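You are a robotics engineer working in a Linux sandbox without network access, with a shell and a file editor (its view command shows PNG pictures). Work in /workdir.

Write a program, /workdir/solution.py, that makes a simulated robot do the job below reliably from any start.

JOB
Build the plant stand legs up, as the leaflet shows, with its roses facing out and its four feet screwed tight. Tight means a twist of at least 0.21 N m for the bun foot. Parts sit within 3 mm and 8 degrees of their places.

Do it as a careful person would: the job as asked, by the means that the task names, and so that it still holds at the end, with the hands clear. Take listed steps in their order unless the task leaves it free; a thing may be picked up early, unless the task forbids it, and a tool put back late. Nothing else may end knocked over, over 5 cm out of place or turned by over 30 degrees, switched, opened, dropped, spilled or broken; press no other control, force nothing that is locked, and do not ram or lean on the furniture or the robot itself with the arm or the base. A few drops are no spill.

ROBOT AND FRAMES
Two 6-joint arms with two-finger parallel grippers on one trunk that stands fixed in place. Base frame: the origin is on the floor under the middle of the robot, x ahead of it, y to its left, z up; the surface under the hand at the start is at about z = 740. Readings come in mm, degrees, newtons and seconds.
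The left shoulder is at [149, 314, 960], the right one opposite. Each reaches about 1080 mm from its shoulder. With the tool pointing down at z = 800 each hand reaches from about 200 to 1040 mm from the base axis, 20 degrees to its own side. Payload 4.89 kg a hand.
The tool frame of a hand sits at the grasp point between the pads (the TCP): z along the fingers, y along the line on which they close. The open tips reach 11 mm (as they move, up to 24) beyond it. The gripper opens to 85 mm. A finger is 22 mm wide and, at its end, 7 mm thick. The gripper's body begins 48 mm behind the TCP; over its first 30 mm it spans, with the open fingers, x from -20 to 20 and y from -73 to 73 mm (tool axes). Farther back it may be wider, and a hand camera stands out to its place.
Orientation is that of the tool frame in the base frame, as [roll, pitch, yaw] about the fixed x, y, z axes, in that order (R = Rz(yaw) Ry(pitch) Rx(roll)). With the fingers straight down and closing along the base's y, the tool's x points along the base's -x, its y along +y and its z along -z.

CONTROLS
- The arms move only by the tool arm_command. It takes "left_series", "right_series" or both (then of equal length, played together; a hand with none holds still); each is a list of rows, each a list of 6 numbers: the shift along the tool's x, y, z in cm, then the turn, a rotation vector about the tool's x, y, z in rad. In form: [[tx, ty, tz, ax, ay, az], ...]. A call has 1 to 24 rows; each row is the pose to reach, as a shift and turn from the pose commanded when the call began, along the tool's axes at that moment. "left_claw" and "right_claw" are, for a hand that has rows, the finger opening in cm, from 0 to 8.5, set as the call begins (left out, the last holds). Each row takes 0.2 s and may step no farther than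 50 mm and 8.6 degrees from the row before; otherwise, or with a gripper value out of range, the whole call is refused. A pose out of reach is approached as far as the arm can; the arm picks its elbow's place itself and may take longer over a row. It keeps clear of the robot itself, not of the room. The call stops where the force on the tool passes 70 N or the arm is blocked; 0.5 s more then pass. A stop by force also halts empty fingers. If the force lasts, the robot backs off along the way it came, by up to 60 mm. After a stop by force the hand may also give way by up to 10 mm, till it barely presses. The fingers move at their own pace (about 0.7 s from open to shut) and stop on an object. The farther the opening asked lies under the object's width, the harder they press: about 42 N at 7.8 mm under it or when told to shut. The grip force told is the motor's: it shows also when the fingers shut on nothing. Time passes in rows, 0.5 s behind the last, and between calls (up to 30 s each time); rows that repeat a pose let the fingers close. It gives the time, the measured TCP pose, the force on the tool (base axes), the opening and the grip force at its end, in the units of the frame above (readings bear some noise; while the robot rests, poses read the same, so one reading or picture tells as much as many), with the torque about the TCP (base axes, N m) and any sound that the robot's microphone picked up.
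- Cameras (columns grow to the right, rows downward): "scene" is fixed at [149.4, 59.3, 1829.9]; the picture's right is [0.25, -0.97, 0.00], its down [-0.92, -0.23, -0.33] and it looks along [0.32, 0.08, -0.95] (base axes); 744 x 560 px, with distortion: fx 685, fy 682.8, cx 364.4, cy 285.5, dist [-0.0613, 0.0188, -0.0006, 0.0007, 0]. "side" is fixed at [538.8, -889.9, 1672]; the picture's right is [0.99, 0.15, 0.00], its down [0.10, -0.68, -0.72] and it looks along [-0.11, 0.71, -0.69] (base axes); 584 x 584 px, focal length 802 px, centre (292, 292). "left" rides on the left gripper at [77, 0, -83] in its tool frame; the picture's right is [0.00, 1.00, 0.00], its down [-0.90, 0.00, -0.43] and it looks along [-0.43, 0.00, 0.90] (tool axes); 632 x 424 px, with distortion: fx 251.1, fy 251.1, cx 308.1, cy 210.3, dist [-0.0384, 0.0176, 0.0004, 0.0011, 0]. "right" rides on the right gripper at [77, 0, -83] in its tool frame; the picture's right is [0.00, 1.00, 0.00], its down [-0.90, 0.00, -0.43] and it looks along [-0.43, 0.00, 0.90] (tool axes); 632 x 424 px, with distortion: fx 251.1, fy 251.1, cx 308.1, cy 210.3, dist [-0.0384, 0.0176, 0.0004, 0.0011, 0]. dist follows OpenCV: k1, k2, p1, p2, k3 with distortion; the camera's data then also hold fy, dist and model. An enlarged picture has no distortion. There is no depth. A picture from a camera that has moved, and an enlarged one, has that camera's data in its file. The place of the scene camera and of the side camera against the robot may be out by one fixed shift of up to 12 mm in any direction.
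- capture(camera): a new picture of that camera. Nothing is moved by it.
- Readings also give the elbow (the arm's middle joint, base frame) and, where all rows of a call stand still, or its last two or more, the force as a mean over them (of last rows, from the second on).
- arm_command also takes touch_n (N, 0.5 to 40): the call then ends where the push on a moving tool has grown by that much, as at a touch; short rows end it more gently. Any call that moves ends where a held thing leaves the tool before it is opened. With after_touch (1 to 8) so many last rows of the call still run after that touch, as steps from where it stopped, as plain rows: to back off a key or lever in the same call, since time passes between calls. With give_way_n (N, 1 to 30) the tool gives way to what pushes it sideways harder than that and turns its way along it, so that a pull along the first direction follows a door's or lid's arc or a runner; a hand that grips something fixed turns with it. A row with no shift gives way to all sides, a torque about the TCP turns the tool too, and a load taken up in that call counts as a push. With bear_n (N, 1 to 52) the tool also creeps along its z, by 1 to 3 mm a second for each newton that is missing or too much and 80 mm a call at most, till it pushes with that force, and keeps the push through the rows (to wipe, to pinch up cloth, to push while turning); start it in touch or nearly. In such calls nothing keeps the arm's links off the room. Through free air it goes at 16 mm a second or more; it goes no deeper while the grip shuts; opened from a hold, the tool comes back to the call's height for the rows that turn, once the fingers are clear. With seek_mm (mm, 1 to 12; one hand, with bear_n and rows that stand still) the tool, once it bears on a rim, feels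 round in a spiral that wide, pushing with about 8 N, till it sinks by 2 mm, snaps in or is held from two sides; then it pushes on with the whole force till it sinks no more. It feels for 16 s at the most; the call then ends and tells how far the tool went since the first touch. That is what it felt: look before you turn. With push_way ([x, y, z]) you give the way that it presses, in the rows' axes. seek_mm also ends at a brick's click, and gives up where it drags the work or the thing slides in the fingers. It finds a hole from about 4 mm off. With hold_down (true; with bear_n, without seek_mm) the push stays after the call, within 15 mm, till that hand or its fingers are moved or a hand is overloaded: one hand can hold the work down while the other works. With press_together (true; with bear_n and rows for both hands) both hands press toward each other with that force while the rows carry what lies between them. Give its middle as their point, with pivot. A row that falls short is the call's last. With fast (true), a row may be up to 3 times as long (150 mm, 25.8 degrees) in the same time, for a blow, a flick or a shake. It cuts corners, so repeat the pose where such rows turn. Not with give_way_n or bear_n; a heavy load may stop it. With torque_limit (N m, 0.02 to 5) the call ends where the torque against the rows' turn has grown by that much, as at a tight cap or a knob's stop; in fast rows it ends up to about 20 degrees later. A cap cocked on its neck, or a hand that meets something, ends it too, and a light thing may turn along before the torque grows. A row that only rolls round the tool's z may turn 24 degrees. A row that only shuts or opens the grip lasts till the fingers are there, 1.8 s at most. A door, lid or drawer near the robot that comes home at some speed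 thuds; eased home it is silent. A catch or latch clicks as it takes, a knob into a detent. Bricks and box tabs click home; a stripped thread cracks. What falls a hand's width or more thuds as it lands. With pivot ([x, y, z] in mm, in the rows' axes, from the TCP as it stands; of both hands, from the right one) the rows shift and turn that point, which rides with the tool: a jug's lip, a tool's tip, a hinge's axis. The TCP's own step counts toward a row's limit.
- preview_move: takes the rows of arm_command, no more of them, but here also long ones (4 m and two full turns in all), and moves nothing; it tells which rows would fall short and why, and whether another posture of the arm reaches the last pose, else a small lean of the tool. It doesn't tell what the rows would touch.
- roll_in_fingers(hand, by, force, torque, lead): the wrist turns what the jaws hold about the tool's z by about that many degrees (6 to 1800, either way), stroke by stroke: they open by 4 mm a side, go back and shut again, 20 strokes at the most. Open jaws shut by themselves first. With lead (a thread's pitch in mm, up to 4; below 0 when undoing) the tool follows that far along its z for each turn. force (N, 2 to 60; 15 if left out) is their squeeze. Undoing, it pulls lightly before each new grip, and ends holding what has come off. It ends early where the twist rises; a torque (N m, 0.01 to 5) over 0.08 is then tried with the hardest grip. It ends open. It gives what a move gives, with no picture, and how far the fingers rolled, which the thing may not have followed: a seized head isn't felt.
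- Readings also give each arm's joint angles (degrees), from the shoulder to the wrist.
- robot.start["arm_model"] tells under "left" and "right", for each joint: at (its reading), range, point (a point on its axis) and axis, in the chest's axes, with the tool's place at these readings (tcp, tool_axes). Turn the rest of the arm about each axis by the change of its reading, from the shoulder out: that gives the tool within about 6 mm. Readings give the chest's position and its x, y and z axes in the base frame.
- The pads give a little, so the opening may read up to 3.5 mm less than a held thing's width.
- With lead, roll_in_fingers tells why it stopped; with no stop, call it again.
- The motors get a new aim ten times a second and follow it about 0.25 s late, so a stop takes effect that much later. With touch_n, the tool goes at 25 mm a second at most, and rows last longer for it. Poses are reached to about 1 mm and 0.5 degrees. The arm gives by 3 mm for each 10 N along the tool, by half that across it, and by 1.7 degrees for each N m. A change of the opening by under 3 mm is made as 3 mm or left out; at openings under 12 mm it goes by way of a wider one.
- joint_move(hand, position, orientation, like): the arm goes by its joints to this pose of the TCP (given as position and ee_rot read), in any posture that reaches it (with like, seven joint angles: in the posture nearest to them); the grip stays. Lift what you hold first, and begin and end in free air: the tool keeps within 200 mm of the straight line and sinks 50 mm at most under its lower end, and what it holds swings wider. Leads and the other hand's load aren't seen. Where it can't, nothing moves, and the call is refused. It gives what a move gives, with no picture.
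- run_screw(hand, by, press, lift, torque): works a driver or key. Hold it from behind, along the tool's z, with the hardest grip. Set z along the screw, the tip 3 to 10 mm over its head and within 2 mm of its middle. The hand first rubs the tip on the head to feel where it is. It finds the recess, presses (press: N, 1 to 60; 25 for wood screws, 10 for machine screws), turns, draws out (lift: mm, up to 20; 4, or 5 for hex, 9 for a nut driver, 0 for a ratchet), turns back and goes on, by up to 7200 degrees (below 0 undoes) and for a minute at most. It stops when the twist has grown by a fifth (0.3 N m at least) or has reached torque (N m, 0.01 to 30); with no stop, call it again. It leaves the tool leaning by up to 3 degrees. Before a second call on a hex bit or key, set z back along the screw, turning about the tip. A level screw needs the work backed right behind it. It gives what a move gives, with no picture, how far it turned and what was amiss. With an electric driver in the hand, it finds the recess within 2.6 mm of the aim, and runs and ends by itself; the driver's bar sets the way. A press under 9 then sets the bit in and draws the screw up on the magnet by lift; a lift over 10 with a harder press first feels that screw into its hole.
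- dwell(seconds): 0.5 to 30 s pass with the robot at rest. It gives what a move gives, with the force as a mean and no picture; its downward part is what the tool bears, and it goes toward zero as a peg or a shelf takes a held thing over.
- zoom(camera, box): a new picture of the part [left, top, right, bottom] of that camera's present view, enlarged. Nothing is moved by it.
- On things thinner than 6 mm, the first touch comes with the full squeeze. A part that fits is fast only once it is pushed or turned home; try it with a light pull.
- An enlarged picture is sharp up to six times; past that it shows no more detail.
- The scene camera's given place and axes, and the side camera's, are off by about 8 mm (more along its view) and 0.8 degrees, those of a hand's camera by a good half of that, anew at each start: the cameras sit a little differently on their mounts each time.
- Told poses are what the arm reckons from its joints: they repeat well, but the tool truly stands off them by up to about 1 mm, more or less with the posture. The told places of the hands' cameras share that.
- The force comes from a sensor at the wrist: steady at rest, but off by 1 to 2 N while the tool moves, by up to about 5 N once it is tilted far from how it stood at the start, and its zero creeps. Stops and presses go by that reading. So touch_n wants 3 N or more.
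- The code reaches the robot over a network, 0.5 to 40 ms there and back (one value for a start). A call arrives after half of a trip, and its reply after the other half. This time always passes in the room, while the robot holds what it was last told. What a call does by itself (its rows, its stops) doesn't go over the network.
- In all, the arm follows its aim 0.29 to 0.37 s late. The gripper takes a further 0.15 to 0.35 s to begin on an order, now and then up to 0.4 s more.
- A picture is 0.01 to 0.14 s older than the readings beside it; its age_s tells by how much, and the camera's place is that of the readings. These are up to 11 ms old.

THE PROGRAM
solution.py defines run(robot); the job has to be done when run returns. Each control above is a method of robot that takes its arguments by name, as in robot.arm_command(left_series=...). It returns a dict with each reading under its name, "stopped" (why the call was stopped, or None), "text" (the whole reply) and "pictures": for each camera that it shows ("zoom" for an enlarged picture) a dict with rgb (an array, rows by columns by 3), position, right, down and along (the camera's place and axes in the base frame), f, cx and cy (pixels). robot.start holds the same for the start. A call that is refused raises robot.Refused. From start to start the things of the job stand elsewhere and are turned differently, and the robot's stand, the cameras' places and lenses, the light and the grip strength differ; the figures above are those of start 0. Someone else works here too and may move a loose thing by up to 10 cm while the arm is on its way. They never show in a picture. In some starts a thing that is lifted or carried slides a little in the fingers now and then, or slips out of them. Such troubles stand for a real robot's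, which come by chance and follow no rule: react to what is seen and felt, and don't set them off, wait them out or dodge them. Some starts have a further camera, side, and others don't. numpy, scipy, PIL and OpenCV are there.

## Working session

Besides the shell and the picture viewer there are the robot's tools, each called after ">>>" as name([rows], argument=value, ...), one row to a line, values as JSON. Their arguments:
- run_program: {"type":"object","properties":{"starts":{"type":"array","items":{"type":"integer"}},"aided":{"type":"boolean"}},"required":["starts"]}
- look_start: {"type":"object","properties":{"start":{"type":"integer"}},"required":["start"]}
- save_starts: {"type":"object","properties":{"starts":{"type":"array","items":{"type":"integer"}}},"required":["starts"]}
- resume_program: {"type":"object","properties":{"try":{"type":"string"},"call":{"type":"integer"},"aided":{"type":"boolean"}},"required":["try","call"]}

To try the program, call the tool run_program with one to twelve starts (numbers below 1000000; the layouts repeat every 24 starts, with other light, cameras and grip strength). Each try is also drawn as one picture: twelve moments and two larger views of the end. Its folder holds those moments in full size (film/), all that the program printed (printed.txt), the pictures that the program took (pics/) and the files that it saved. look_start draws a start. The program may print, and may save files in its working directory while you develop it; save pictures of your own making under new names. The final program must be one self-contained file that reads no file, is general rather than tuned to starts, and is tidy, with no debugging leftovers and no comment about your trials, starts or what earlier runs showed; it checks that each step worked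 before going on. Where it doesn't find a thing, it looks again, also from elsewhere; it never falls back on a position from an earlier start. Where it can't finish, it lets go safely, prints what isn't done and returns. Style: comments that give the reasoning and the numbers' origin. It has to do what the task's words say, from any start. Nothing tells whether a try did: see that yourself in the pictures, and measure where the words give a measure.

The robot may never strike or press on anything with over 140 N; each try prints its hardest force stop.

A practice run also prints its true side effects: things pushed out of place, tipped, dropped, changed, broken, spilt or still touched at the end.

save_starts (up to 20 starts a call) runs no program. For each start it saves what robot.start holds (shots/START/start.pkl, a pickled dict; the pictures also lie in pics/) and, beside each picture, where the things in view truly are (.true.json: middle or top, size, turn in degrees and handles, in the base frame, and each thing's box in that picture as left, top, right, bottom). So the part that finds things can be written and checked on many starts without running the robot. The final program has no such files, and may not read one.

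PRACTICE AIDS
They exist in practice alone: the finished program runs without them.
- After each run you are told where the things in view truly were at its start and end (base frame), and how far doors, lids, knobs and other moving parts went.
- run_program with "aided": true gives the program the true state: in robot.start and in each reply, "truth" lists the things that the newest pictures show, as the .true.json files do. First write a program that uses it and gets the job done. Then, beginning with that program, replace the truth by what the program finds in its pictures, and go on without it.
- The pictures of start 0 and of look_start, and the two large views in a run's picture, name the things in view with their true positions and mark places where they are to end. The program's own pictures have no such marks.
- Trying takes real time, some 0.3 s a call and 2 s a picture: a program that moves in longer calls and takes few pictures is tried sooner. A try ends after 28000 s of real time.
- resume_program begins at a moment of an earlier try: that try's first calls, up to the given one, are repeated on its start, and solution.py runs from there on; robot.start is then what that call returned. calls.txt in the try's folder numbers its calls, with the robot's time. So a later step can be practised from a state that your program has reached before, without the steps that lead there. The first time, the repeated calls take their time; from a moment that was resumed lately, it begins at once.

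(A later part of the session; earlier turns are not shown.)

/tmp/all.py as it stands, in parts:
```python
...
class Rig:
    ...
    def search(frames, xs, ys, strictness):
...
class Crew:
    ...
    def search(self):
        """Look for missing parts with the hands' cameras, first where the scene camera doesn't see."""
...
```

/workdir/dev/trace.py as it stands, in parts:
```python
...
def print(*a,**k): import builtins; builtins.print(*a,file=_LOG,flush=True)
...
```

```bash
cd /workdir; cat dev/trace.py dev/state.py dev/lib.py; cat dev/dry.py; cat /tmp/sub.py; ls runs | tail -30; ls runs/023_start39
```

```text
import time as _time, traceback as _tb
np.set_printoptions(suppress=True,precision=1,linewidth=200)
_t0=_time.time(); _N=[0]
_LOG=open('log.txt','w')
def print(*a,**k): import builtins; builtins.print(*a,file=_LOG,flush=True)
def _log(*a): print('%4.0f c%d'%(_time.time()-_t0,_N[0]),*a,flush=True)
_call=Rig.call
def _c(self,control,**k):
    _N[0]+=1; r=_call(self,control,**k)
    if r.get('stopped') and 'as much as was asked' not in r['stopped']: _log('STOP',r['stopped'][:200])
    for l in r['text'].split('\n'):
        if 'sound' in l or 'heard' in l: _log('SOUND',l[:150])
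    return r
Rig.call=_c
_quiet=[0,0]
_vi=View.__init__
def _v(self,camera,picture,mounts): _vi(self,camera,picture,mounts); self.raw=picture
View.__init__=_v
_look=Rig.look
def _l(self,*a,**k):
    _N[0]+=1; v=_look(self,*a,**k); v.n=_N[0]; return v
Rig.look=_l
_z=Rig.mosaic
def _zz(self,*a,**k):
    z=Rig._zoom
    def cnt(s,*a): _N[0]+=1; return z(s,*a)
    Rig._zoom=cnt
    try: v=_z(self,*a,**k)
    finally: Rig._zoom=z
    v.n=_N[0]; _keep(v,'mosaic'); return v
Rig.mosaic=_zz
def _keep(v,tag,**k):
    raw={a:b for a,b in v.raw.items() if a!='rgb'}; raw['open']=np.packbits(v.open)
    _pickle.dump(dict(jpg=cv2.imencode('.jpg',v.raw['rgb'],[cv2.IMWRITE_JPEG_QUALITY,97,cv2.IMWRITE_JPEG_SAMPLING_FACTOR,cv2.IMWRITE_JPEG_SAMPLING_FACTOR_444])[1],raw=raw,camera=v.camera,mounts=dict(v.mounts),tool=getattr(v,'tool',None),**k),open('v%04d_%s.pkl'%(getattr(v,'n',0),tag),'wb'))
def _dump(b,*then): _save((b,_N[0],then),'state%04d.pkl'%_N[0],b.rig.robot)
def _wrap(cls,name,before=None,after=None):
    f=getattr(cls,name)
    def g(self,*a,**k):
        x=before(self,*a,**k) if before else None
        r=f(self,*a,**k)
        if after: after(self,x,r,*a,**k)
        return r
    setattr(cls,name,g)
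_ti=Trouble.__init__
Trouble.__init__=lambda s,*a:(_ti(s,*a),_log('TROUBLE',*a))[0]
def _tw(T): t=to_twist(T); return np.r_[t[:3],np.degrees(t[3:])]
def _lean(h): return round(np.degrees(np.arctan2(-h.tool[2,0],-h.tool[2,2])))
_wrap(Crew,'calibrate',before=lambda s:_quiet.__setitem__(0,1),after=lambda s,x,r:_quiet.__setitem__(0,0) or _log('calibrated',*[_tw(m) for c,m in s.rig.mounts.items()],'stand',s.site.stand.pose[:3,3],round(heading(s.site.stand.pose[:3,0]),2)))
_wrap(Crew,'survey',after=lambda s,x,r,*a:_log('survey missing',{k.name:n for k,n in s.site.missing().items() if n},'clutter',len(s.site.clutter),*['%s%s'%(k.name.split()[-1][:3],[int(100*t.support) for t in s.site.loose(k)]) for k in (TOP,SHEET,PEGS,RACKS)+PARTS]))
_wrap(Builder,'advance',before=lambda s,*a:_dump(s))
_wrap(Builder,'recover',before=lambda s,*a:_dump(s,'recover',*a))
_wrap(Builder,'put_on',before=lambda s,*a:_dump(s,'put_on',*a))
_wrap(Builder,'pick',before=lambda s,p,g:_log('PICK',p.kind.name,p.middle.round(),g.hand,'lean',_lean(g.hold),'cost %.1f'%g.cost))
_wrap(Builder,'set_down',before=lambda s,g:_log('set down at',g.pose[:3,3].round()))
_wrap(Builder,'way_down',after=lambda s,x,r,g:len(r)>1 and _log('NOTE arc of',len(r)))
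_wrap(Builder,'feel_top',after=lambda s,x,r,*a:_log('   proud %.1f'%r))
_wrap(Rig,'bear_down',before=lambda s,h,*a,**k:s.pose(h)[2,3],after=lambda s,x,r,h,f,*a,**k:_log('NOTE bear',f,k,'sank %.1f'%(x-s.pose(h)[2,3]),s.force(h)))
_TQ=[]
_wrap(Rig,'torque',after=lambda s,x,r,h:_TQ.append(r@s.pose(h)[:3,:3]))
def _so(s,x,r,h,pose,mouth,feel):
    l=s.site.loads[h]; _log('   mouth',r,'%.1f'%((s.rig.pose(h)@l.seated)[2,3]-pose[2,3]-mouth),s.rig.force(h),100*(_TQ[1]-_TQ[0]) if len(_TQ)==2 else ''); _TQ.clear()
_wrap(Builder,'start_on',after=_so)
_wrap(Builder,'lower',after=lambda s,x,r,h,pose,e:_log('   down',e,'%.1f'%((s.rig.pose(h)@s.site.loads[h].seated)[2,3]-pose[2,3]-e),s.rig.force(h)))
_TR=[None]
def _true(p):
    c=[t for t in _TR[0] or () if p.kind.name.split()[-1] in t['name']]
    return min(c,key=lambda t:norm(t['centre']-p.middle),default=None)
def _sh(s,x,r,h,closely=False):
    l=s.site.loads[h]; p=l.part; tool=s.rig.pose(h); t=_true(p); tl=lambda T:round(np.degrees(np.arccos(min(abs(T[2,2]),1))),1)
    mid=lambda T:apply(T,p.shape.middle*[1,1,1])
    _log('   sight',r,'C'*closely,'slip %.1f %.1f'%l.slip(),*(['| true-taken',apply(inverse(tool),t['centre'])-mid(l.taken),'true-est',apply(inverse(tool),t['centre'])-mid(l.seated),'tilt true',t['tilt'],'est',tl(tool@l.seated),'taken',tl(tool@l.taken)] if t else []))
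_wrap(Builder,'sight_held',after=_sh)
class _Proxy:
    def __init__(s,r): s.r=r
    def __getattr__(s,n):
        f=getattr(s.r,n)
        if n not in ('zoom','capture'): return f
        def g(**k): r=f(**k); _TR[0]=r.get('truth'); _TR[0]=_TR[0].get('things') if isinstance(_TR[0],dict) else _TR[0]; return r
        return g
_fit=fit
def _name(shape): return next((n for n,v in globals().items() if v is shape),'?')
def fit(views,shape,T,*a,**k):
    r=_fit(views,shape,T,*a,**k)
    if views[0].camera!='scene':
        name=_name(shape); F=shift(*apply(T,shape.middle))
        if not _quiet[0] and _quiet[-1]==0: _log('   fit',name,'%.2f'%r[1],_tw(inverse(F)@r[0]@inverse(T)@F))
        for v in views*(_quiet[-1]==0): _keep(v,name,T0=T,T=r[0],args=a[:2],others=[(_name(o[0]),o[1],o[2]) for o in (a[2] if len(a)>2 else k.get('others',()))],frame=a[3] if len(a)>3 else k.get('frame'))
    return r
_fh=find_held
def find_held(view,shape,T,others,*a):
    _quiet[1]=1
    try: r=_fh(view,shape,T,others,*a)
    finally: _quiet[1]=0
    pads=view.tool@PADS; _log('   held %.2f'%r[0],_tw(inverse(pads)@r[1]@inverse(T)@pads)[[0,1,2,4]])
    _keep(view,_name(shape)+'.h',truth=_TR[0],T0=T,T=r[1],others=[(_name(o[0]),o[1],o[2]) for o in others])
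    return r
_run=run
def run(robot):
    robot=_Proxy(robot)
    try:
        if _RESUME:
            Site.refuted=[]
            import base64,zlib
            b,_N[0],then=_load(zlib.decompress(base64.b64decode(_RESUME)),robot)
            if _HOOK: globals().update(b=b,then=then); exec(_HOOK,globals())
            else:
                if then: getattr(b,then[0])(*then[1:])
                b.build(); b.stand_down()
        else: _run(robot)
    except Exception: print(_tb.format_exc()[-1500:])
    _log('end cpu %.0f'%_time.process_time())
import pickle as _pickle, io as _io
def _names():
    m={}
    for n,v in list(globals().items()):
        if not n.startswith('_') and (isinstance(v,(Kind,Shape)) or isinstance(v,type) and v.__module__==Kind.__module__): m[id(v)]=n
    for k,hs in HOLDS.items():
        for i,h in enumerate(hs): m[id(h)]='HOLDS[%s][%d]'%(m[id(k)],i)
    for i,st in enumerate(STEPS):
        for j,s in enumerate(st[1]): m[id(s)]='STEPS[%d][1][%d]'%(i,j)
    return m
def _save(obj,name,robot=None):
    m=_names()
    class P(_pickle.Pickler):
        def persistent_id(s,o):
            if o is robot and o is not None: return 'ROBOT'
            if isinstance(o,np.ndarray) and o.ndim==3 and o.nbytes>300000: return 'np.zeros(%r,np.%s)'%(o.shape,o.dtype)
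            return m.get(id(o))
    P(open(name,'wb')).dump(obj)
def _load(data,robot=None):
    class U(_pickle.Unpickler):
        def persistent_load(s,p): return robot if p=='ROBOT' else eval(p,globals())
    return U(_io.BytesIO(data)).load()
import glob,os,sys,pickle,time,json
def source(upto='99'):
    return ''.join(open(f).read() for f in sorted(glob.glob('/workdir/src/*.py')) if os.path.basename(f)[:2]<=upto)
exec(compile(source(),'all','exec'))
open('/tmp/all.py','w').write(source())
from PIL import Image, ImageDraw
def overlay(view,items,scale=1,others=()):
    im=Image.fromarray(np.clip(view.rgb,0,255).astype(np.uint8)); im=im.resize((int(im.width*scale),int(im.height*scale)),Image.BICUBIC); d=ImageDraw.Draw(im)
    for shape,T in items:
        e=Edges(view,shape,T,1.2,others); off,cl=e.nearest(0.4)
        ok=(np.abs(off)<np.maximum(.55,.8*e.pixel))&(cl>0)
        for (u,v),o in zip((view.project(e.points)+.5)*scale,ok): d.ellipse([u-1,v-1,u+.5,v+.5],fill=(0,200,0) if o else (255,0,0))
    return im
def mont(ims,cols,path='/workdir/pics/m.png',labels=None):
    w=max(i.width for i in ims); h=max(i.height for i in ims)
    M=Image.new('RGB',(w*cols,h*((len(ims)+cols-1)//cols)))
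    for k,i in enumerate(ims):
        if labels: ImageDraw.Draw(i).text((3,3),str(labels[k]),fill=(255,0,0))
        M.paste(i,((k%cols)*w,(k//cols)*h))
    M.save(path)
def plane(view,T,ra,rb,s,grid=10,ax=(0,1)):
    A,B=np.meshgrid(np.arange(ra[0],ra[1],1/s)+.5/s,np.arange(rb[0],rb[1],1/s)+.5/s); X=np.zeros(A.shape+(3,)); X[...,ax[0]]=A; X[...,ax[1]]=B
    im=Image.fromarray(np.clip(view.colours(apply(T,X)),0,255).astype(np.uint8)); d=ImageDraw.Draw(im,'RGBA')
    for x in np.arange(np.ceil(ra[0]/grid)*grid,ra[1],grid):
        d.line([((x-ra[0])*s,0),((x-ra[0])*s,im.height)],fill=(255,0,0,70)); d.text(((x-ra[0])*s+1,1),'%g'%x,fill=(255,0,0))
    for y in np.arange(np.ceil(rb[0]/grid)*grid,rb[1],grid):
        d.line([(0,(y-rb[0])*s),(im.width,(y-rb[0])*s)],fill=(255,0,0,70)); d.text((1,(y-rb[0])*s+1),'%g'%y,fill=(255,0,0))
    return im
np.set_printoptions(suppress=True,precision=2,linewidth=160)
from scipy.spatial import cKDTree
def dimfit(groups,make,P,free,poses,mounts,cams=(),spreadseq=(1.0,.7,.5,.4,.3,.3,.3),zfree=.3,others=(),tilt=1e-6):
    """groups: list of (views sharing one slack, [pose index...]); make(**P)->Shape"""
    P=dict(P); nv=len(groups); cams=list(cams)
    iD=0; iC=len(free); iV=iC+6*len(cams); iT=iV+6*nv; N=iT+6*len(poses)
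    doubt=np.r_[[2.]*len(free),np.tile(spreads([5]*3,[1]*3),len(cams)),np.tile(spreads([.2]*3,[.03]*3),nv),np.tile(spreads([20,20,zfree],[tilt,tilt,20]),len(poses))]
    total=np.zeros(N)
    for sp in spreadseq:
        S=make(**P); Sd=[make(**{**P,k:P[k]+.01}) for k in free]
        H=np.diag(doubt**-2); g=-total/doubt**2; res=[]
        for gi,(vs,idx) in enumerate(groups):
            for v in vs:
                for j in idx:
                    T=poses[j]; e=Edges(v,S,T,2.5*sp,others)
                    if not len(e.points): continue
                    o,w=e.equations(sp); J=np.zeros((len(o),N)); eye=apply(inverse(T),v.eye)
                    for k,s in enumerate(Sd):
                        q=apply(T,s.lines(eye)[0]); d,i=cKDTree(q).query(e.points); J[:,k]=np.where(d<.05,np.sum((q[i]-e.points)*e.across,1)/.01,0)
                    J[:,iV+6*gi:iV+6*gi+6]=-e.slopes(v.pose)
                    if v.camera in cams: k=iC+6*cams.index(v.camera); J[:,k:k+6]=-e.slopes(v.pose)
                    J[:,iT+6*j:iT+6*j+6]=e.slopes(shift(*T[:3,3]))
                    H+=J.T@(J*w[:,None]); g+=J.T@(o*w); res+=list(o[w>1])
        st=np.linalg.solve(H,g); total+=st
        for k,n in enumerate(free): P[n]+=st[k]
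        for k,c in enumerate(cams): mounts[c]=mounts[c]@from_twist(st[iC+6*k:iC+6*k+6])
        for gi,(vs,idx) in enumerate(groups):
            for v in vs: v.slack=v.slack@from_twist(st[iV+6*gi:iV+6*gi+6])
        for j in range(len(poses)):
            F=shift(*poses[j][:3,3]); poses[j]=F@from_twist(st[iT+6*j:iT+6*j+6])@inverse(F)@poses[j]
    sd=np.sqrt(np.diag(np.linalg.inv(H)))
    print({k:'%.2f+-%.2f'%(P[k],sd[i]) for i,k in enumerate(free)},'rms %.3f'%np.std(res),len(res))
    return P
def mosaics():
    out={}
    for f in sorted(glob.glob('/workdir/runs/*/mosaic.pkl')):
        out[int(f.split('start')[1].split('/')[0])]=f
    return dict(sorted(out.items()))
def truth(s):
    f=glob.glob(f'/workdir/shots/{s%24}/pics/*scene*.true.json')
    return json.load(open(f[0]))['things'] if f else []
class Fake:
    def __init__(s,st): s.start=st
def rig_for(s,reading=None):
    rig=Rig(Fake(pickle.load(open(f'/workdir/shots/{s%24}/start.pkl','rb'))))
    if reading: rig.reading.update(reading)
    return rig
def load_mosaic(s):
    d=pickle.load(open(mosaics()[s],'rb')); rig=rig_for(s,d['reading']); m=d['mosaic']
    if 'open' not in m: m['open']=cv2.erode((m['rgb'].max(-1)>0).astype(np.uint8),np.ones((9,9),np.uint8))
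    return rig,rig._view('scene',d['scene']),rig._view('scene',m)
def load_view(f):
    d=pickle.load(open(f,'rb')); raw=dict(d['raw']); raw['rgb']=cv2.imdecode(d['jpg'],1); h,w=raw['rgb'].shape[:2]
    raw['open']=np.unpackbits(raw['open'])[:h*w].reshape(h,w); v=View(d['camera'],raw,d['mounts']); v.tool=d['tool']; v.d=d
    if 'others' in d: v.others=[(globals()[n],T,m) for n,T,m in d['others']]
    return v
def load_site(f):
    d=pickle.load(open(f,'rb')); s=int(f.split('start')[1].split('/')[0].split('_')[0]); rig=rig_for(s,d['reading']); rig.mounts.update(d['mounts'])
    site=Site(d['bench']); site.doubt=0; site.seen=d['seen']; site.clutter=[(Shape(hidden=b),T,m) for b,T,m in d['clutter']]
    K={k.name:k for k in (TOP,PEGS,RACKS,SHEET)+PARTS}
    for n,T,seat,sup in d['things']: t=Thing(K[n],T,sup); t.seat=seat; site.things.append(t)
    return rig,site
def show(files,cols=3,scale=1,path='/workdir/pics/m.png'):
    """fit files; those of one picture are drawn together"""
    by={}
    for f in files: by.setdefault(f.rsplit('_',1)[0],[]).append(f)
    ims=[]
    for k,fs in by.items():
        vs=[load_view(f) for f in fs]; ims.append(overlay(vs[0],[(globals()[f.rsplit('_',1)[1][:-4].split('.')[0]],v.d['T']) for f,v in zip(fs,vs) if 'T' in v.d],scale))
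    mont(ims,cols,path,labels=[k.split('/')[-1] for k in by])
exec(open('/workdir/dev/state.py').read())
def state(run,n=None):
    fs=sorted(glob.glob(f'/workdir/runs/{run.rstrip("/")}/state*.pkl')); f=fs[0] if n is None else fs[-1] if n<0 else [f for f in fs if int(f[-8:-4])<=n][-1]
    return _load(open(f,'rb').read())[0]
def full(run,n):
    f=[f for f in sorted(glob.glob(f'/workdir/runs/{run}/state*.pkl')) if int(f[-8:-4])<=n][-1]
    return _load(open(f,'rb').read())
def nm(shape): return next((n for n,v in globals().items() if v is shape),'?')
"""dry.py [layouts]  plans the whole job offline"""
import sys; sys.path.insert(0,'/workdir/dev'); sys.path.insert(0,'/tmp')
from lib import *
def site_for(s):
    f=f'/workdir/sites/{s}.pkl'
    if not os.path.exists(f):
        runs=[d for p in ('022','021','016') for d in glob.glob(f'/workdir/runs/{p}_start{s}')]
        if runs: b=state(runs[0].split('/')[-1]+'/'); rig,site=b.rig,b.site
        else:
            rig,v,m=load_mosaic(s); b=find_bench(v); st=find_top(m,b)
            tr=[t for t in truth(s) if t['name']=='stand top'][0]
            y=heading(st.pose[:3,0]); y+=wrap(tr['yaw']-y,90)
            T=shift(*tr['centre'][:2],740)@turn('z',y); rig.mounts['scene']=inverse(m.told)@T@inverse(st.pose)@m.pose; st.pose=T
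            b=find_bench(v); b=fit([v],BENCH,b,lying_freedom(3,.3),4,frame=b@shift(300,-400))[0]
            site=Site(b); site.things=[st]; site.doubt=0
            top=site.take_in(m,False); site.clutter=find_clutter(top); site.seen=top.seen
        os.makedirs('/workdir/sites',exist_ok=True)
        pickle.dump(dict(bench=site.bench,seen=site.seen,mounts=rig.mounts,clutter=[(c[0].boxes,c[1],c[2]) for c in site.clutter],things=[(t.kind.name,t.pose,None,t.support) for t in site.things],reading={k:v for k,v in rig.reading.items() if k not in('pictures',)}),open(f,'wb'))
    d=pickle.load(open(f,'rb')); rig=rig_for(s,d['reading']); rig.mounts.update(d['mounts'])
    site=Site(d['bench']); site.doubt=0; site.seen=d['seen']; site.clutter=[(Shape(hidden=b),T,m) for b,T,m in d['clutter']]
    K={k.name:k for k in (TOP,PEGS,RACKS,SHEET)+PARTS}
    site.things=[Thing(K[n],T,sup) for n,T,_,sup in d['things']]
    return rig,site
def tilt(T): return round(np.degrees(np.arccos(np.clip(-T[2,2],-1,1)))*np.sign(T[2,0]+1e-9))
def dry(rig,site,verbose=False):
    busy='left'; out=[]; t0=time.time(); fails=[]
    for kind,seats,n in STEPS:
        seats=[x for x in seats if not any(t.kind is kind and abs(t.seat[:3,0]@x[:3,0])>.9 and kind is RAILS for t in site.built_in())]
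        tries=0
        while n and tries<12:
            tries+=1; t=time.time()
            if not site.loose(kind): out.append('NONE '+kind.name); break
            plan=Planner(rig,site).next_move(site.loose(kind),seats,busy)
            if not plan:
                p=site.loose(kind)[0]; out.append('FAIL %s %s'%(kind.name,apply(inverse(site.bench),p.middle).round()[:2])); fails.append((p,p.pose,[(t,t.pose) for t in site.things]))
                part,seat=p,seats[0]; part.pose=site.stand.pose@seat
            else:
                part,pick,put,seat=plan; busy=pick.hand
                if verbose or seat is None and (pick.hold not in HOLDS[part.kind] or part.kind is not FEET) or pick.cost+pick.hold.cost>9 or time.time()-t>3: out.append("%s%s%s%d(%.0f,%.0f%s)%s"%("T"*(pick.hold not in HOLDS[part.kind])+"*"*(seat is None),part.kind.name.split()[-1][0].upper(),busy[0],tilt(pick.tool),pick.cost,put.cost,'e%d'%put.early if put.early else '', ' %.0fs'%(time.time()-t) if time.time()-t>3 else ''))
                part.pose=put.pose
            if seat is not None:
                part.seat=part.place=seat; seats=[x for x in seats if x is not seat]; n-=1
        if n and tries>=12: out.append('LOOP '+kind.name)
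    return ' '.join(out)+' T=%.0f'%(time.time()-t0),fails
def one(s):
    rig,site=site_for(s); m={k.name:n for k,n in site.missing().items() if n}
    return f'{s} {m or ""} {dry(rig,site)[0]}'
if __name__=='__main__':
    import multiprocessing as mp
    with mp.Pool(2) as p:
        for l in p.imap(one,[int(a) for a in sys.argv[1:]] or range(24)): print(l,flush=True)
def sub(f,a,b,n=1):
    f='/workdir/src/'+f if '/' not in f else f
    s=open(f).read(); assert a in s,(f,a); open(f,'w').write(s.replace(a,b) if n==0 else s.replace(a,b,n))
def between(f,a,b,new):
    f='/workdir/src/'+f if '/' not in f else f
    s=open(f).read(); i=s.index(a); j=s.index(b,i+1) if b else len(s); open(f,'w').write(s[:i]+new+s[j:])
017_start5
018_start5
019_start5
020_start5
021_start11
021_start12
021_start19
021_start2
021_start3
021_start9
022_start13
022_start14
022_start15
022_start16
022_start18
022_start20
022_start22
022_start7
023_start24
023_start26
023_start30
023_start31
023_start32
023_start35
023_start37
023_start39
023_start41
023_start42
023_start43
023_start45
calls.txt
film
film.png
log.txt
pics
printed.txt
solution.py
state0033.pkl
state0050.pkl
state0058.pkl
state0080.pkl
state0088.pkl
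state0100.pkl
state0108.pkl
state0109.pkl
state0162.pkl
state0170.pkl
state0185.pkl
state0201.pkl
state0203.pkl
state0211.pkl
state0226.pkl
state0230.pkl
state0281.pkl
state0333.pkl
state0385.pkl
state0437.pkl
state0489.pkl
state0541.pkl
state0593.pkl
state0645.pkl
v0006_STAND.pkl
v0008_STAND.pkl
v0010_STAND.pkl
v0012_STAND.pkl
v0016_STAND.pkl
v0018_STAND.pkl
v0020_STAND.pkl
v0022_STAND.pkl
v0033_mosaic.pkl
v0036_BLOCK.pkl
v0050_BLOCK.pkl
v0052_BLOCK.pkl
v0058_BLOCK.h.pkl
v0060_BLOCK.h.pkl
v0060_BLOCK.pkl
v0061_STAND.pkl
v0062_TIPS.pkl
v0075_BLOCK.h.pkl
v0079_STAND.pkl
v0080_BLOCK.pkl
v0082_BLOCK.pkl
v0088_BLOCK.h.pkl
v0100_mosaic.pkl
v0102_BLOCK.pkl
v0108_BLOCK.h.pkl
v0121_mosaic.pkl
v0123_APRON.pkl
v0123_BLOCK.pkl
v0123_FOOT.pkl
v0123_LEG.pkl
v0123_PEG_BOARD.pkl
v0125_APRON.pkl
v0125_BLOCK.pkl
v0127_APRON.pkl
v0127_BLOCK.pkl
v0127_RAIL.pkl
v0129_APRON.pkl
v0129_BLOCK.pkl
v0129_RAIL.pkl
v0131_APRON.pkl
v0131_BLOCK.pkl
v0131_FOOT.pkl
v0131_LEG.pkl
v0133_BLOCK.pkl
v0133_FOOT.pkl
v0133_LEG.pkl
v0133_PEG_BOARD.pkl
v0137_APRON.pkl
v0137_BLOCK.pkl
v0137_RAIL.pkl
v0139_APRON.pkl
v0139_BLOCK.pkl
v0139_RACK.pkl
v0139_RAIL.pkl
v0141_APRON.pkl
v0141_RAIL.pkl
v0145_APRON.pkl
v0145_BLOCK.pkl
v0145_FOOT.pkl
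v0145_LEG.pkl
v0145_PEG_BOARD.pkl
v0145_RACK.pkl
v0145_RAIL.pkl
v0147_BLOCK.pkl
v0147_FOOT.pkl
v0147_LEG.pkl
v0147_PEG_BOARD.pkl
v0151_BLOCK.pkl
v0151_RAIL.pkl
v0153_APRON.pkl
v0153_BLOCK.pkl
v0153_RAIL.pkl
v0158_APRON.pkl
v0158_BLOCK.pkl
v0158_RAIL.pkl
v0160_APRON.pkl
v0160_BLOCK.pkl
v0160_PEG_BOARD.pkl
v0162_FOOT.pkl
v0162_LEG.pkl
v0162_PEG_BOARD.pkl
v0164_BLOCK.pkl
v0170_BLOCK.h.pkl
v0172_BLOCK.h.pkl
v0172_BLOCK.pkl
v0173_STAND.pkl
v0174_TIPS.pkl
v0184_STAND.pkl
v0185_BLOCK.pkl
v0187_BLOCK.pkl
v0201_BLOCK.pkl
v0203_BLOCK.pkl
v0205_BLOCK.pkl
v0211_BLOCK.h.pkl
v0214_BLOCK.h.pkl
v0214_BLOCK.pkl
v0215_STAND.pkl
v0216_TIPS.pkl
v0240_mosaic.pkl
v0242_APRON.pkl
v0242_FOOT.pkl
v0242_LEG.pkl
v0242_PEG_BOARD.pkl
v0242_RACK.pkl
v0242_RAIL.pkl
v0244_APRON.pkl
v0244_BLOCK.pkl
v0246_APRON.pkl
v0246_BLOCK.pkl
v0246_RAIL.pkl
v0248_APRON.pkl
v0248_RAIL.pkl
v0250_APRON.pkl
v0250_FOOT.pkl
v0250_LEG.pkl
v0252_FOOT.pkl
v0252_LEG.pkl
v0252_PEG_BOARD.pkl
v0256_APRON.pkl
v0256_BLOCK.pkl
v0256_RAIL.pkl
v0258_APRON.pkl
v0258_BLOCK.pkl
v0258_RACK.pkl
v0258_RAIL.pkl
v0260_APRON.pkl
v0260_RAIL.pkl
v0264_APRON.pkl
v0264_FOOT.pkl
v0264_LEG.pkl
v0264_PEG_BOARD.pkl
v0264_RACK.pkl
v0266_FOOT.pkl
v0266_LEG.pkl
v0266_PEG_BOARD.pkl
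v0270_BLOCK.pkl
v0270_RAIL.pkl
v0272_APRON.pkl
v0272_BLOCK.pkl
v0272_RAIL.pkl
v0277_APRON.pkl
v0277_BLOCK.pkl
v0277_RAIL.pkl
v0279_PEG_BOARD.pkl
v0281_FOOT.pkl
v0281_LEG.pkl
v0281_PEG_BOARD.pkl
v0292_mosaic.pkl
v0294_APRON.pkl
v0294_FOOT.pkl
v0294_LEG.pkl
v0294_PEG_BOARD.pkl
v0294_RACK.pkl
v0294_RAIL.pkl
v0296_APRON.pkl
v0296_BLOCK.pkl
v0298_APRON.pkl
v0298_BLOCK.pkl
v0298_RAIL.pkl
v0300_APRON.pkl
v0300_RAIL.pkl
v0302_APRON.pkl
v0302_FOOT.pkl
v0302_LEG.pkl
v0304_FOOT.pkl
v0304_LEG.pkl
v0304_PEG_BOARD.pkl
v0308_APRON.pkl
v0308_BLOCK.pkl
v0308_RAIL.pkl
v0310_APRON.pkl
v0310_BLOCK.pkl
v0310_RACK.pkl
v0310_RAIL.pkl
v0312_APRON.pkl
v0312_RAIL.pkl
v0316_APRON.pkl
v0316_FOOT.pkl
v0316_LEG.pkl
v0316_PEG_BOARD.pkl
v0316_RACK.pkl
v0318_FOOT.pkl
v0318_LEG.pkl
v0318_PEG_BOARD.pkl
v0322_BLOCK.pkl
v0322_RAIL.pkl
v0324_APRON.pkl
v0324_BLOCK.pkl
v0324_RAIL.pkl
v0329_APRON.pkl
v0329_BLOCK.pkl
v0329_RAIL.pkl
v0331_PEG_BOARD.pkl
v0333_FOOT.pkl
v0333_LEG.pkl
v0333_PEG_BOARD.pkl
v0344_mosaic.pkl
v0346_APRON.pkl
v0346_BLOCK.pkl
v0346_FOOT.pkl
v0346_LEG.pkl
v0346_PEG_BOARD.pkl
v0348_APRON.pkl
v0348_BLOCK.pkl
v0350_APRON.pkl
v0350_BLOCK.pkl
v0350_RAIL.pkl
v0352_APRON.pkl
v0352_RAIL.pkl
v0354_APRON.pkl
v0354_FOOT.pkl
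v0354_LEG.pkl
v0356_FOOT.pkl
v0356_LEG.pkl
v0356_PEG_BOARD.pkl
v0360_APRON.pkl
v0360_BLOCK.pkl
v0360_RAIL.pkl
v0362_APRON.pkl
v0362_BLOCK.pkl
v0362_RACK.pkl
v0362_RAIL.pkl
v0364_APRON.pkl
v0364_RAIL.pkl
v0368_APRON.pkl
v0368_BLOCK.pkl
v0368_FOOT.pkl
v0368_LEG.pkl
v0368_PEG_BOARD.pkl
v0368_RACK.pkl
v0368_RAIL.pkl
v0370_FOOT.pkl
v0370_LEG.pkl
v0370_PEG_BOARD.pkl
v0374_BLOCK.pkl
v0374_RAIL.pkl
v0376_APRON.pkl
v0376_BLOCK.pkl
v0376_RAIL.pkl
v0381_APRON.pkl
v0381_BLOCK.pkl
v0381_RAIL.pkl
v0383_PEG_BOARD.pkl
v0385_FOOT.pkl
v0385_LEG.pkl
v0385_PEG_BOARD.pkl
v0396_mosaic.pkl
v0398_APRON.pkl
v0398_FOOT.pkl
v0398_LEG.pkl
v0398_PEG_BOARD.pkl
v0398_RACK.pkl
v0398_RAIL.pkl
v0400_APRON.pkl
v0400_BLOCK.pkl
v0402_APRON.pkl
v0402_BLOCK.pkl
v0402_RAIL.pkl
v0404_APRON.pkl
v0404_RAIL.pkl
v0406_APRON.pkl
v0406_FOOT.pkl
v0406_LEG.pkl
v0408_FOOT.pkl
v0408_LEG.pkl
v0408_PEG_BOARD.pkl
v0412_APRON.pkl
v0412_BLOCK.pkl
v0412_RAIL.pkl
v0414_APRON.pkl
v0414_BLOCK.pkl
v0414_RACK.pkl
v0414_RAIL.pkl
v0416_APRON.pkl
v0416_RAIL.pkl
v0420_APRON.pkl
v0420_FOOT.pkl
v0420_LEG.pkl
v0420_PEG_BOARD.pkl
v0420_RACK.pkl
v0422_FOOT.pkl
v0422_LEG.pkl
v0422_PEG_BOARD.pkl
v0426_BLOCK.pkl
v0426_RAIL.pkl
v0428_APRON.pkl
v0428_BLOCK.pkl
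v0428_RAIL.pkl
v0433_APRON.pkl
v0433_BLOCK.pkl
v0433_RAIL.pkl
v0435_PEG_BOARD.pkl
v0437_FOOT.pkl
v0437_LEG.pkl
v0437_PEG_BOARD.pkl
v0448_mosaic.pkl
v0450_APRON.pkl
v0450_BLOCK.pkl
v0450_FOOT.pkl
v0450_LEG.pkl
v0450_PEG_BOARD.pkl
v0452_APRON.pkl
v0452_BLOCK.pkl
v0454_APRON.pkl
v0454_BLOCK.pkl
v0454_RAIL.pkl
v0456_APRON.pkl
v0456_RAIL.pkl
v0458_APRON.pkl
v0458_FOOT.pkl
v0458_LEG.pkl
v0460_FOOT.pkl
v0460_LEG.pkl
v0460_PEG_BOARD.pkl
v0464_APRON.pkl
v0464_BLOCK.pkl
v0464_RAIL.pkl
v0466_APRON.pkl
v0466_BLOCK.pkl
v0466_RACK.pkl
v0466_RAIL.pkl
v0468_APRON.pkl
v0468_RAIL.pkl
v0472_APRON.pkl
v0472_FOOT.pkl
v0472_LEG.pkl
v0472_PEG_BOARD.pkl
v0472_RACK.pkl
v0474_FOOT.pkl
v0474_LEG.pkl
v0474_PEG_BOARD.pkl
v0478_BLOCK.pkl
v0478_RAIL.pkl
v0480_APRON.pkl
v0480_BLOCK.pkl
v0480_RAIL.pkl
v0485_APRON.pkl
v0485_BLOCK.pkl
v0485_RAIL.pkl
v0487_PEG_BOARD.pkl
v0489_FOOT.pkl
v0489_LEG.pkl
v0489_PEG_BOARD.pkl
v0500_mosaic.pkl
v0502_APRON.pkl
v0502_FOOT.pkl
v0502_LEG.pkl
v0502_PEG_BOARD.pkl
v0502_RACK.pkl
v0502_RAIL.pkl
v0504_APRON.pkl
v0504_BLOCK.pkl
v0506_APRON.pkl
v0506_BLOCK.pkl
v0506_RAIL.pkl
v0508_APRON.pkl
v0508_RAIL.pkl
v0510_APRON.pkl
v0510_FOOT.pkl
v0510_LEG.pkl
v0512_FOOT.pkl
v0512_LEG.pkl
v0512_PEG_BOARD.pkl
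v0516_APRON.pkl
v0516_BLOCK.pkl
v0516_RAIL.pkl
v0518_APRON.pkl
v0518_BLOCK.pkl
v0518_RACK.pkl
v0518_RAIL.pkl
v0520_APRON.pkl
v0520_RAIL.pkl
v0524_APRON.pkl
v0524_FOOT.pkl
v0524_LEG.pkl
v0524_PEG_BOARD.pkl
v0524_RACK.pkl
v0526_FOOT.pkl
v0526_LEG.pkl
v0526_PEG_BOARD.pkl
v0530_BLOCK.pkl
v0530_RAIL.pkl
v0532_APRON.pkl
v0532_BLOCK.pkl
v0532_RAIL.pkl
v0537_APRON.pkl
v0537_BLOCK.pkl
v0537_RAIL.pkl
v0539_APRON.pkl
v0539_BLOCK.pkl
v0539_PEG_BOARD.pkl
v0541_FOOT.pkl
v0541_LEG.pkl
v0541_PEG_BOARD.pkl
v0552_mosaic.pkl
v0554_APRON.pkl
v0554_FOOT.pkl
v0554_LEG.pkl
v0554_PEG_BOARD.pkl
v0554_RACK.pkl
v0554_RAIL.pkl
v0556_APRON.pkl
v0556_BLOCK.pkl
v0558_APRON.pkl
v0558_BLOCK.pkl
v0558_RAIL.pkl
v0560_APRON.pkl
v0560_RAIL.pkl
v0562_APRON.pkl
v0562_FOOT.pkl
v0562_LEG.pkl
v0564_FOOT.pkl
v0564_LEG.pkl
v0564_PEG_BOARD.pkl
v0568_APRON.pkl
v0568_BLOCK.pkl
v0568_RAIL.pkl
v0570_APRON.pkl
v0570_BLOCK.pkl
v0570_RACK.pkl
v0570_RAIL.pkl
v0572_APRON.pkl
v0572_RAIL.pkl
v0576_APRON.pkl
v0576_FOOT.pkl
v0576_LEG.pkl
v0576_PEG_BOARD.pkl
v0576_RACK.pkl
v0578_FOOT.pkl
v0578_LEG.pkl
v0578_PEG_BOARD.pkl
v0582_APRON.pkl
v0582_BLOCK.pkl
v0582_RAIL.pkl
v0584_APRON.pkl
v0584_BLOCK.pkl
v0584_RAIL.pkl
v0589_APRON.pkl
v0589_BLOCK.pkl
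v0589_RAIL.pkl
v0591_PEG_BOARD.pkl
v0593_FOOT.pkl
v0593_LEG.pkl
v0593_PEG_BOARD.pkl
v0604_mosaic.pkl
v0606_APRON.pkl
v0606_FOOT.pkl
v0606_LEG.pkl
v0606_PEG_BOARD.pkl
v0606_RACK.pkl
v0606_RAIL.pkl
v0608_APRON.pkl
v0608_BLOCK.pkl
v0610_APRON.pkl
v0610_BLOCK.pkl
v0610_RAIL.pkl
v0612_APRON.pkl
v0612_RAIL.pkl
v0614_APRON.pkl
v0614_FOOT.pkl
v0614_LEG.pkl
v0616_FOOT.pkl
v0616_LEG.pkl
v0616_PEG_BOARD.pkl
v0620_APRON.pkl
v0620_BLOCK.pkl
v0620_RAIL.pkl
v0622_APRON.pkl
v0622_BLOCK.pkl
v0622_RACK.pkl
v0622_RAIL.pkl
v0624_APRON.pkl
v0624_RAIL.pkl
v0628_APRON.pkl
v0628_FOOT.pkl
v0628_LEG.pkl
v0628_PEG_BOARD.pkl
v0628_RACK.pkl
v0628_RAIL.pkl
v0630_FOOT.pkl
v0630_LEG.pkl
v0630_PEG_BOARD.pkl
v0634_BLOCK.pkl
v0634_RAIL.pkl
v0636_APRON.pkl
v0636_BLOCK.pkl
v0636_RAIL.pkl
v0641_APRON.pkl
v0641_BLOCK.pkl
v0641_RAIL.pkl
v0643_PEG_BOARD.pkl
v0645_FOOT.pkl
v0645_LEG.pkl
v0645_PEG_BOARD.pkl
v0656_mosaic.pkl
v0658_APRON.pkl
v0658_FOOT.pkl
v0658_LEG.pkl
v0658_PEG_BOARD.pkl
v0658_RACK.pkl
v0658_RAIL.pkl
v0660_APRON.pkl
v0660_BLOCK.pkl
v0662_APRON.pkl
v0662_BLOCK.pkl
v0662_RAIL.pkl
v0664_APRON.pkl
v0664_RAIL.pkl
v0666_APRON.pkl
v0666_FOOT.pkl
v0666_LEG.pkl
v0668_FOOT.pkl
v0668_LEG.pkl
v0668_PEG_BOARD.pkl
v0672_APRON.pkl
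v0672_BLOCK.pkl
v0672_RAIL.pkl
v0674_APRON.pkl
v0674_BLOCK.pkl
v0674_RACK.pkl
v0674_RAIL.pkl
v0676_APRON.pkl
v0676_RAIL.pkl
v0680_APRON.pkl
v0680_FOOT.pkl
v0680_LEG.pkl
v0680_PEG_BOARD.pkl
v0680_RACK.pkl
v0682_FOOT.pkl
v0682_LEG.pkl
v0682_PEG_BOARD.pkl
v0686_BLOCK.pkl
v0686_RAIL.pkl
v0688_APRON.pkl
v0688_BLOCK.pkl
v0688_RAIL.pkl
v0693_APRON.pkl
v0693_BLOCK.pkl
v0693_RAIL.pkl
v0695_PEG_BOARD.pkl
v0697_FOOT.pkl
v0697_LEG.pkl
v0697_PEG_BOARD.pkl
```

```bash
cd /workdir; N=60 python3 dev/brief.py 023 39 42 32 35
```

```text
== 023_start32
    c3 TROUBLE the stand's top is not to be seen
    Not done; still to go on: 4 x corner block, 4 x apron, 4 x leg, 1 x cross rail, 1 x cross rail, 4 x bun foot
    c3 end cpu 3
== 023_start35
    c3 TROUBLE the stand's top is not to be seen
    Not done; still to go on: 4 x corner block, 4 x apron, 4 x leg, 1 x cross rail, 1 x cross rail, 4 x bun foot
    c3 end cpu 2
== 023_start39
  > c33 corner block [940. 448. 762.] left lean 8 cost 0.0
    c41 set down at [ 581. -183. 741.]
  > c80 corner block [648. 422. 761.] left lean -20 cost 1.1
    c88 sight True slip 31.5 13.7 | true-taken [-26.2 -21.5 46.5] true-est [-13.9 -22.4 16.2] tilt true 59 est 14.1 taken 0.5
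    c88 TROUBLE the corner block has slid in the fingers
    c89 STOP row 1 (left hand): the held thing left the tool
  > c100 corner block [562. 229. 761.] left lean -20 cost 0.9
    c109 STOP row 12 (left hand): the held thing left the tool
    c109 SOUND heard: thud
    c109 TROUBLE the left arm stopped on its way: row 12 (left hand): the held thing left the tool
    c162 survey missing {'corner block': 1} clutter 5
  > c185 corner block [598. 410. 757.] left lean 88 cost 0.0
    c192 set down at [547. 201. 757.]
  > c203 corner block [567. 210. 757.] left lean -20 cost 2.2
    c226 STOP row 21 (left hand): the held thing left the tool
    c226 TROUBLE the corner block has slipped out of the fingers
    c230 STOP row 18 (left hand): the held thing left the tool
    c230 SOUND heard: thud, thud, thud, thud
    c230 TROUBLE the left arm stopped on its way: row 18 (left hand): the held thing left the tool
    c281 survey missing {'corner block': 2} clutter 5
    c281 TROUBLE a corner block is not to be found
    c333 survey missing {'corner block': 2} clutter 5
    c333 TROUBLE a corner block is not to be found
    c385 survey missing {'corner block': 2} clutter 5
    c385 TROUBLE a corner block is not to be found
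    c437 survey missing {'corner block': 2} clutter 4
    c437 TROUBLE a corner block is not to be found
    c489 survey missing {'corner block': 2} clutter 5
    c489 TROUBLE a corner block is not to be found
    c541 survey missing {'corner block': 2} clutter 5
    c541 TROUBLE a corner block is not to be found
    c593 survey missing {'corner block': 2, 'apron': 1} clutter 5
    c593 TROUBLE a corner block is not to be found
    c645 survey missing {'corner block': 2} clutter 5
    c645 TROUBLE a corner block is not to be found
    c697 survey missing {'corner block': 2} clutter 5
    Not done; still to go on: 2 x corner block, 4 x apron, 4 x leg, 1 x cross rail, 1 x cross rail, 4 x bun foot
    c699 end cpu 157
== 023_start42
  > c36 corner block [528. 110. 761.] left lean -20 cost 0.7
    c45 sight True slip 20.5 8.5 | true-taken [-8.1 0.1 16.8] true-est [-0.5 0.8 -3. ] tilt true 19 est 8.5 taken 0.0
    c45 TROUBLE the corner block has slid in the fingers
    c48 set down at [531. 126. 741.]
  > c98 corner block [541. 287. 761.] left lean -20 cost 0.8
    c120 STOP row 15 (left hand): the held thing left the tool
    c120 SOUND heard: thud
    c120 TROUBLE the corner block has slipped out of the fingers
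    c154 STOP row 21 (left hand): the held thing left the tool
    c154 TROUBLE the left arm stopped on its way: row 21 (left hand): the held thing left the tool
    c202 survey missing {'corner block': 1} clutter 5
  > c202 corner block [558. 374. 761.] left lean -20 cost 0.7
    c214 TROUBLE the stand is no longer where it was
    c226 set down at [530. 127. 741.]
  > c235 corner block [530. 126. 761.] left lean -20 cost 0.9
    c247 TROUBLE the stand is no longer where it was
    c259 set down at [530. 127. 741.]
  > c268 corner block [530. 126. 761.] left lean -20 cost 0.7
    c278 sight True C slip 4.2 0.7 | true-taken [-1.4 0. 4.9] true-est [0.2 1.1 1.1] tilt true 0 est 0.4 taken 0.3
    c280 TROUBLE the stand is no longer where it was
    c293 set down at [530. 127. 741.]
  > c302 corner block [530. 126. 761.] left lean -20 cost 0.7
    c314 TROUBLE the stand is no longer where it was
    c326 set down at [531. 127. 741.]
  > c335 corner block [530. 126. 761.] left lean -20 cost 0.7
    c347 TROUBLE the stand is no longer where it was
    c359 set down at [531. 127. 741.]
  > c368 corner block [530. 126. 761.] left lean -20 cost 0.7
    c380 TROUBLE the stand is no longer where it was
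    c392 set down at [531. 126. 741.]
    c394 sight True slip 1.0 0.2 | true-taken [0.1 0.3 5.1] true-est [-0.3 1.2 5. ] tilt true 2 est 0.4 taken 0.4
  > c401 corner block [530. 126. 761.] left lean -20 cost 0.9
    c413 TROUBLE the stand is no longer where it was
    c425 set down at [531. 126. 741.]
  > c434 corner block [530. 126. 761.] left lean -20 cost 0.7
    c441 STOP row 8 (left hand): the held thing left the tool
    c441 TROUBLE the left hand stopped: row 8 (left hand): the held thing left the tool
  > c454 corner block [553. 127. 761.] left lean -20 cost 1.2
    c468 TROUBLE the stand is no longer where it was
    c470 set down at [530. 127. 741.]
    Not done; still to go on: 3 x corner block, 4 x apron, 4 x leg, 1 x cross rail, 1 x cross rail, 4 x bun foot
    c481 end cpu 92
```

```bash
cd /workdir; cat > /tmp/slips.py <<'E'
import glob,re,sys
for d in sorted(glob.glob('/workdir/runs/023*'),key=lambda d:int(d.split('start')[1])):
    picks=0; out=[]; kind=''; prev=0
    for l in open(d+'/log.txt'):
        l=re.sub(r' +',' ',l.strip())
        if 'PICK' in l: picks+=1; kind=l.split()[3][:3]+l.split('lean')[1].split()[0]; prev=0; k=0
        m=re.search(r'true-taken \[(.*?)\].*tilt true (\S+) est \S+ taken (\S+)',l)
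        if m and 'bun' not in kind:
            k+=1
            v=[float(x) for x in m[1].split()]; s=(v[0]**2+v[2]**2)**.5
            if s-prev>2.2: out.append(f'{picks}:{kind}#{k} {s:.0f}mm/{m[2]}')
            prev=max(s,prev)
        if 'left the tool' in l and 'STOP' in l: out.append(f'{picks}:{kind} OUT {l.split()[1]}')
    print(d.split('/')[-1],picks,'picks',' | '.join(out))
E
python3 /tmp/slips.py; sed -n '/c203/,/c231/p' runs/023_start39/log.txt | cut -c1-200 | head -40; sed -n 200,232p runs/023_start39/calls.txt | cut -c1-200
```

```text
023_start24 27 picks 2:cor-20#3 4mm/1 | 5:cor-20 OUT c187 | 6:cor-20#1 4mm/4 | 7:cor-20#1 14mm/6 | 22:leg20#2 5mm/1 | 26:leg0#2 3mm/0
023_start26 28 picks 
023_start30 26 picks 1:cor11#1 59mm/0 | 1:cor11#2 396mm/0 | 14:leg45 OUT c465 | 16:leg45 OUT c502
023_start31 22 picks 1:leg37#1 60mm/0 | 1:leg37#2 97mm/0
023_start32 0 picks 
023_start35 0 picks 
023_start37 24 picks 1:leg20#1 4mm/0
023_start39 8 picks 1:cor8#1 61mm/0 | 1:cor8#2 187mm/0 | 3:cor-20#1 53mm/59 | 3:cor-20 OUT c89 | 4:cor-20 OUT c109 | 6:cor88#1 61mm/90 | 6:cor88#2 173mm/90 | 8:cor-20 OUT c226 | 8:cor-20 OUT c230
023_start41 23 picks 5:cor-29#1 75mm/0 | 5:cor-29#2 694mm/0
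023_start42 12 picks 1:cor-20#1 19mm/19 | 3:cor-20 OUT c120 | 3:cor-20 OUT c154 | 6:cor-20#2 5mm/0 | 9:cor-20#3 5mm/2 | 11:cor-20 OUT c441
023_start43 23 picks 2:cor-20#1 2mm/0 | 12:leg0#1 2mm/1
023_start45 24 picks 7:apr0#1 3mm/1
 373 c203    fit BLOCK 0.89 [ 1.7  2.1 -0.4  0.1 -0.1  8.3]
 373 c203 PICK corner block [567. 210. 757.] left lean -20 cost 2.2
 375 c205    fit BLOCK 0.95 [-0.7  0.5  0.3  0.1 -0.   1.5]
 380 c211    held 0.96 [ 0.  0. -0. -0.]
 380 c211    sight True  slip 0.0 0.0 | true-taken [ 1.4 -0.3 -0.9] true-est [ 1.4 -0.3 -0.9] tilt true 90 est 89.8 taken 89.8
 386 c214    held 0.92 [-0. -0. -0.  0.]
 386 c214    fit BLOCK 0.95 [ 0.1 -2.2 -2.   1.9 -0.3  0. ]
 386 c214    fit BLOCK 0.96 [ 0.   0.  -0.2  0.  -0.1 -0. ]
 386 c214    sight True C slip 3.2 1.9 | true-taken [ 0.6 -0.7  3.4] true-est [-0.7 -0.3  0.6] tilt true 178 est 2.0 taken 0.1
 386 c215    fit STAND 0.82 [ 0.1  0.2  0.   0.   0.  -0. ]
 387 c216    fit TIPS 0.82 [-0.1 -0.4  0.  -0.  -0.  -0. ]
 394 c225    mouth True -8.0 [-0.3 -0.6  0.7] 
 397 c226 STOP stopped in row 21 (left hand): the held thing left the tool; the commanded pose is now the measured one
 397 c226 TROUBLE the corner block has slipped out of the fingers
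the corner block has slipped out of the fingers
 408 c230 STOP stopped in row 18 (left hand): the held thing left the tool; the commanded pose is now the measured one
 408 c230 SOUND heard: thud, thud, thud, thud
 408 c230 TROUBLE the left arm stopped on its way: stopped in row 18 (left hand): the held thing left the tool; the commanded pose is now the measured one
the left arm stopped on its way: stopped in row 18 (left hand): the held thing left the tool; the commanded pose is now the measured one
 420 c242    fit PEG_BOARD 0.63 [ 0.9  0.  -0.3  0.1  0.1  0. ]
 420 c242    fit RACK 0.72 [-0.1  0.1  0.6 -0.2  0.  -0.5]
 420 c242    fit LEG 0.72 [ 0.6  0.9  0.1 -0.   0.   0. ]
 420 c242    fit LEG 0.74 [ 0.1  0.7  0.2 -0.  -0.1 -0. ]
 420 c242    fit FOOT 0.91 [-0.1  1.3  0.1  0.   0.   0. ]
 420 c242    fit LEG 0.72 [-0.3  0.2  0.2 -0.  -0.1 -0. ]
 420 c242    fit FOOT 0.95 [-0.   0.3 -0.6 -0.  -0.  -0. ]
 420 c242    fit FOOT 0.94 [-0.4  1.2 -0.2  0.   0.   0. ]
 420 c242    fit APRON 0.85 [-0.4 -0.3 -0.  -0.  -0.  -0. ]
 420 c242    fit APRON 0.92 [-0.3 -0.3  0.1 -0.  -0.1 -0.1]
 420 c242    fit LEG 0.83 [-0.3  0.2 -0.   0.2 -0.   0. ]
 420 c242    fit APRON 0.86 [-0.2 -0.4 -0.  -0.  -0.  -0. ]
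 420 c242    fit RAIL 0.99 [-0.5  0.4 -0.2 -0.   0.  -0.1]
 420 c242    fit RAIL 0.87 [-0.3  0.2 -0.2 -0.   0.  -0.1]
 423 c244    fit APRON 0.87 [-1.   0.7  0.1 -0.  -0.  -0.2]
 424 c244    fit BLOCK 0.35 [ 1.5 -0.3  0.   0.   0.  -7.8]
 424 c244    fit BLOCK 0.31 [ 1.3  0.5  0.   0.   0.  -7.7]
 424 c244    fit BLOCK 0.32 [ 1.7  0.7  0.   0.   0.  -9.1]
 424 c244    fit BLOCK 0.42 [ 1.2  0.4  0.   0.   0.  -7.5]
 424 c244    fit BLOCK 0.40 [ 1.6  0.4  0.   0.   0.  -8.3]
 424 c244    fit BLOCK 0.24 [ 0.2 -1.7  0.  -0.  -0.  -2.6]
200 371.7 s arm_command
201 371.8 s zoom
202 376.9 s arm_command
203 377.0 s zoom
204 378.4 s arm_command
205 378.4 s zoom
206 379.3 s arm_command
207 382.4 s arm_command
208 384.2 s arm_command
209 385.1 s arm_command
210 387.3 s arm_command
211 387.3 s zoom
212 392.6 s arm_command
213 395.0 s arm_command
214 395.1 s zoom
215 395.2 s capture
216 395.2 s zoom
217 396.4 s arm_command
218 398.6 s arm_command
219 399.4 s arm_command
220 400.5 s arm_command
221 401.3 s arm_command
222 402.4 s arm_command
223 403.2 s arm_command
224 404.2 s arm_command
225 406.7 s arm_command
226 411.5 s arm_command
227 412.4 s arm_command
228 413.2 s arm_command
229 415.9 s arm_command
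230 420.1 s arm_command
231 421.4 s arm_command
232 421.4 s zoom
```

```bash
cd /workdir; ls runs/023_start32/pics runs/023_start35/pics; cat runs/023_start32/calls.txt; python3 - <<'E'
from PIL import Image
import glob
fs=[sorted(glob.glob(f'/workdir/runs/023_start{s}/pics/*scene.png'))[-1] for s in (32,35)]
ims=[Image.open(f) for f in fs]
M=Image.new('RGB',(sum(i.width for i in ims),ims[0].height)); x=0
for i in ims: M.paste(i,(x,0)); x+=i.width
M.save('/workdir/pics/m.png')
E
```

```text
runs/023_start32/pics:
000_left.json
000_left.png
000_right.json
000_right.png
000_scene.json
000_scene.png
000_side.json
000_side.png
004_scene.json
004_scene.png

runs/023_start35/pics:
000_left.json
000_left.png
000_right.json
000_right.png
000_scene.json
000_scene.png
000_side.json
000_side.png
004_scene.json
004_scene.png
1 4.6 s arm_command
2 6.3 s arm_command
3 6.3 s capture
```

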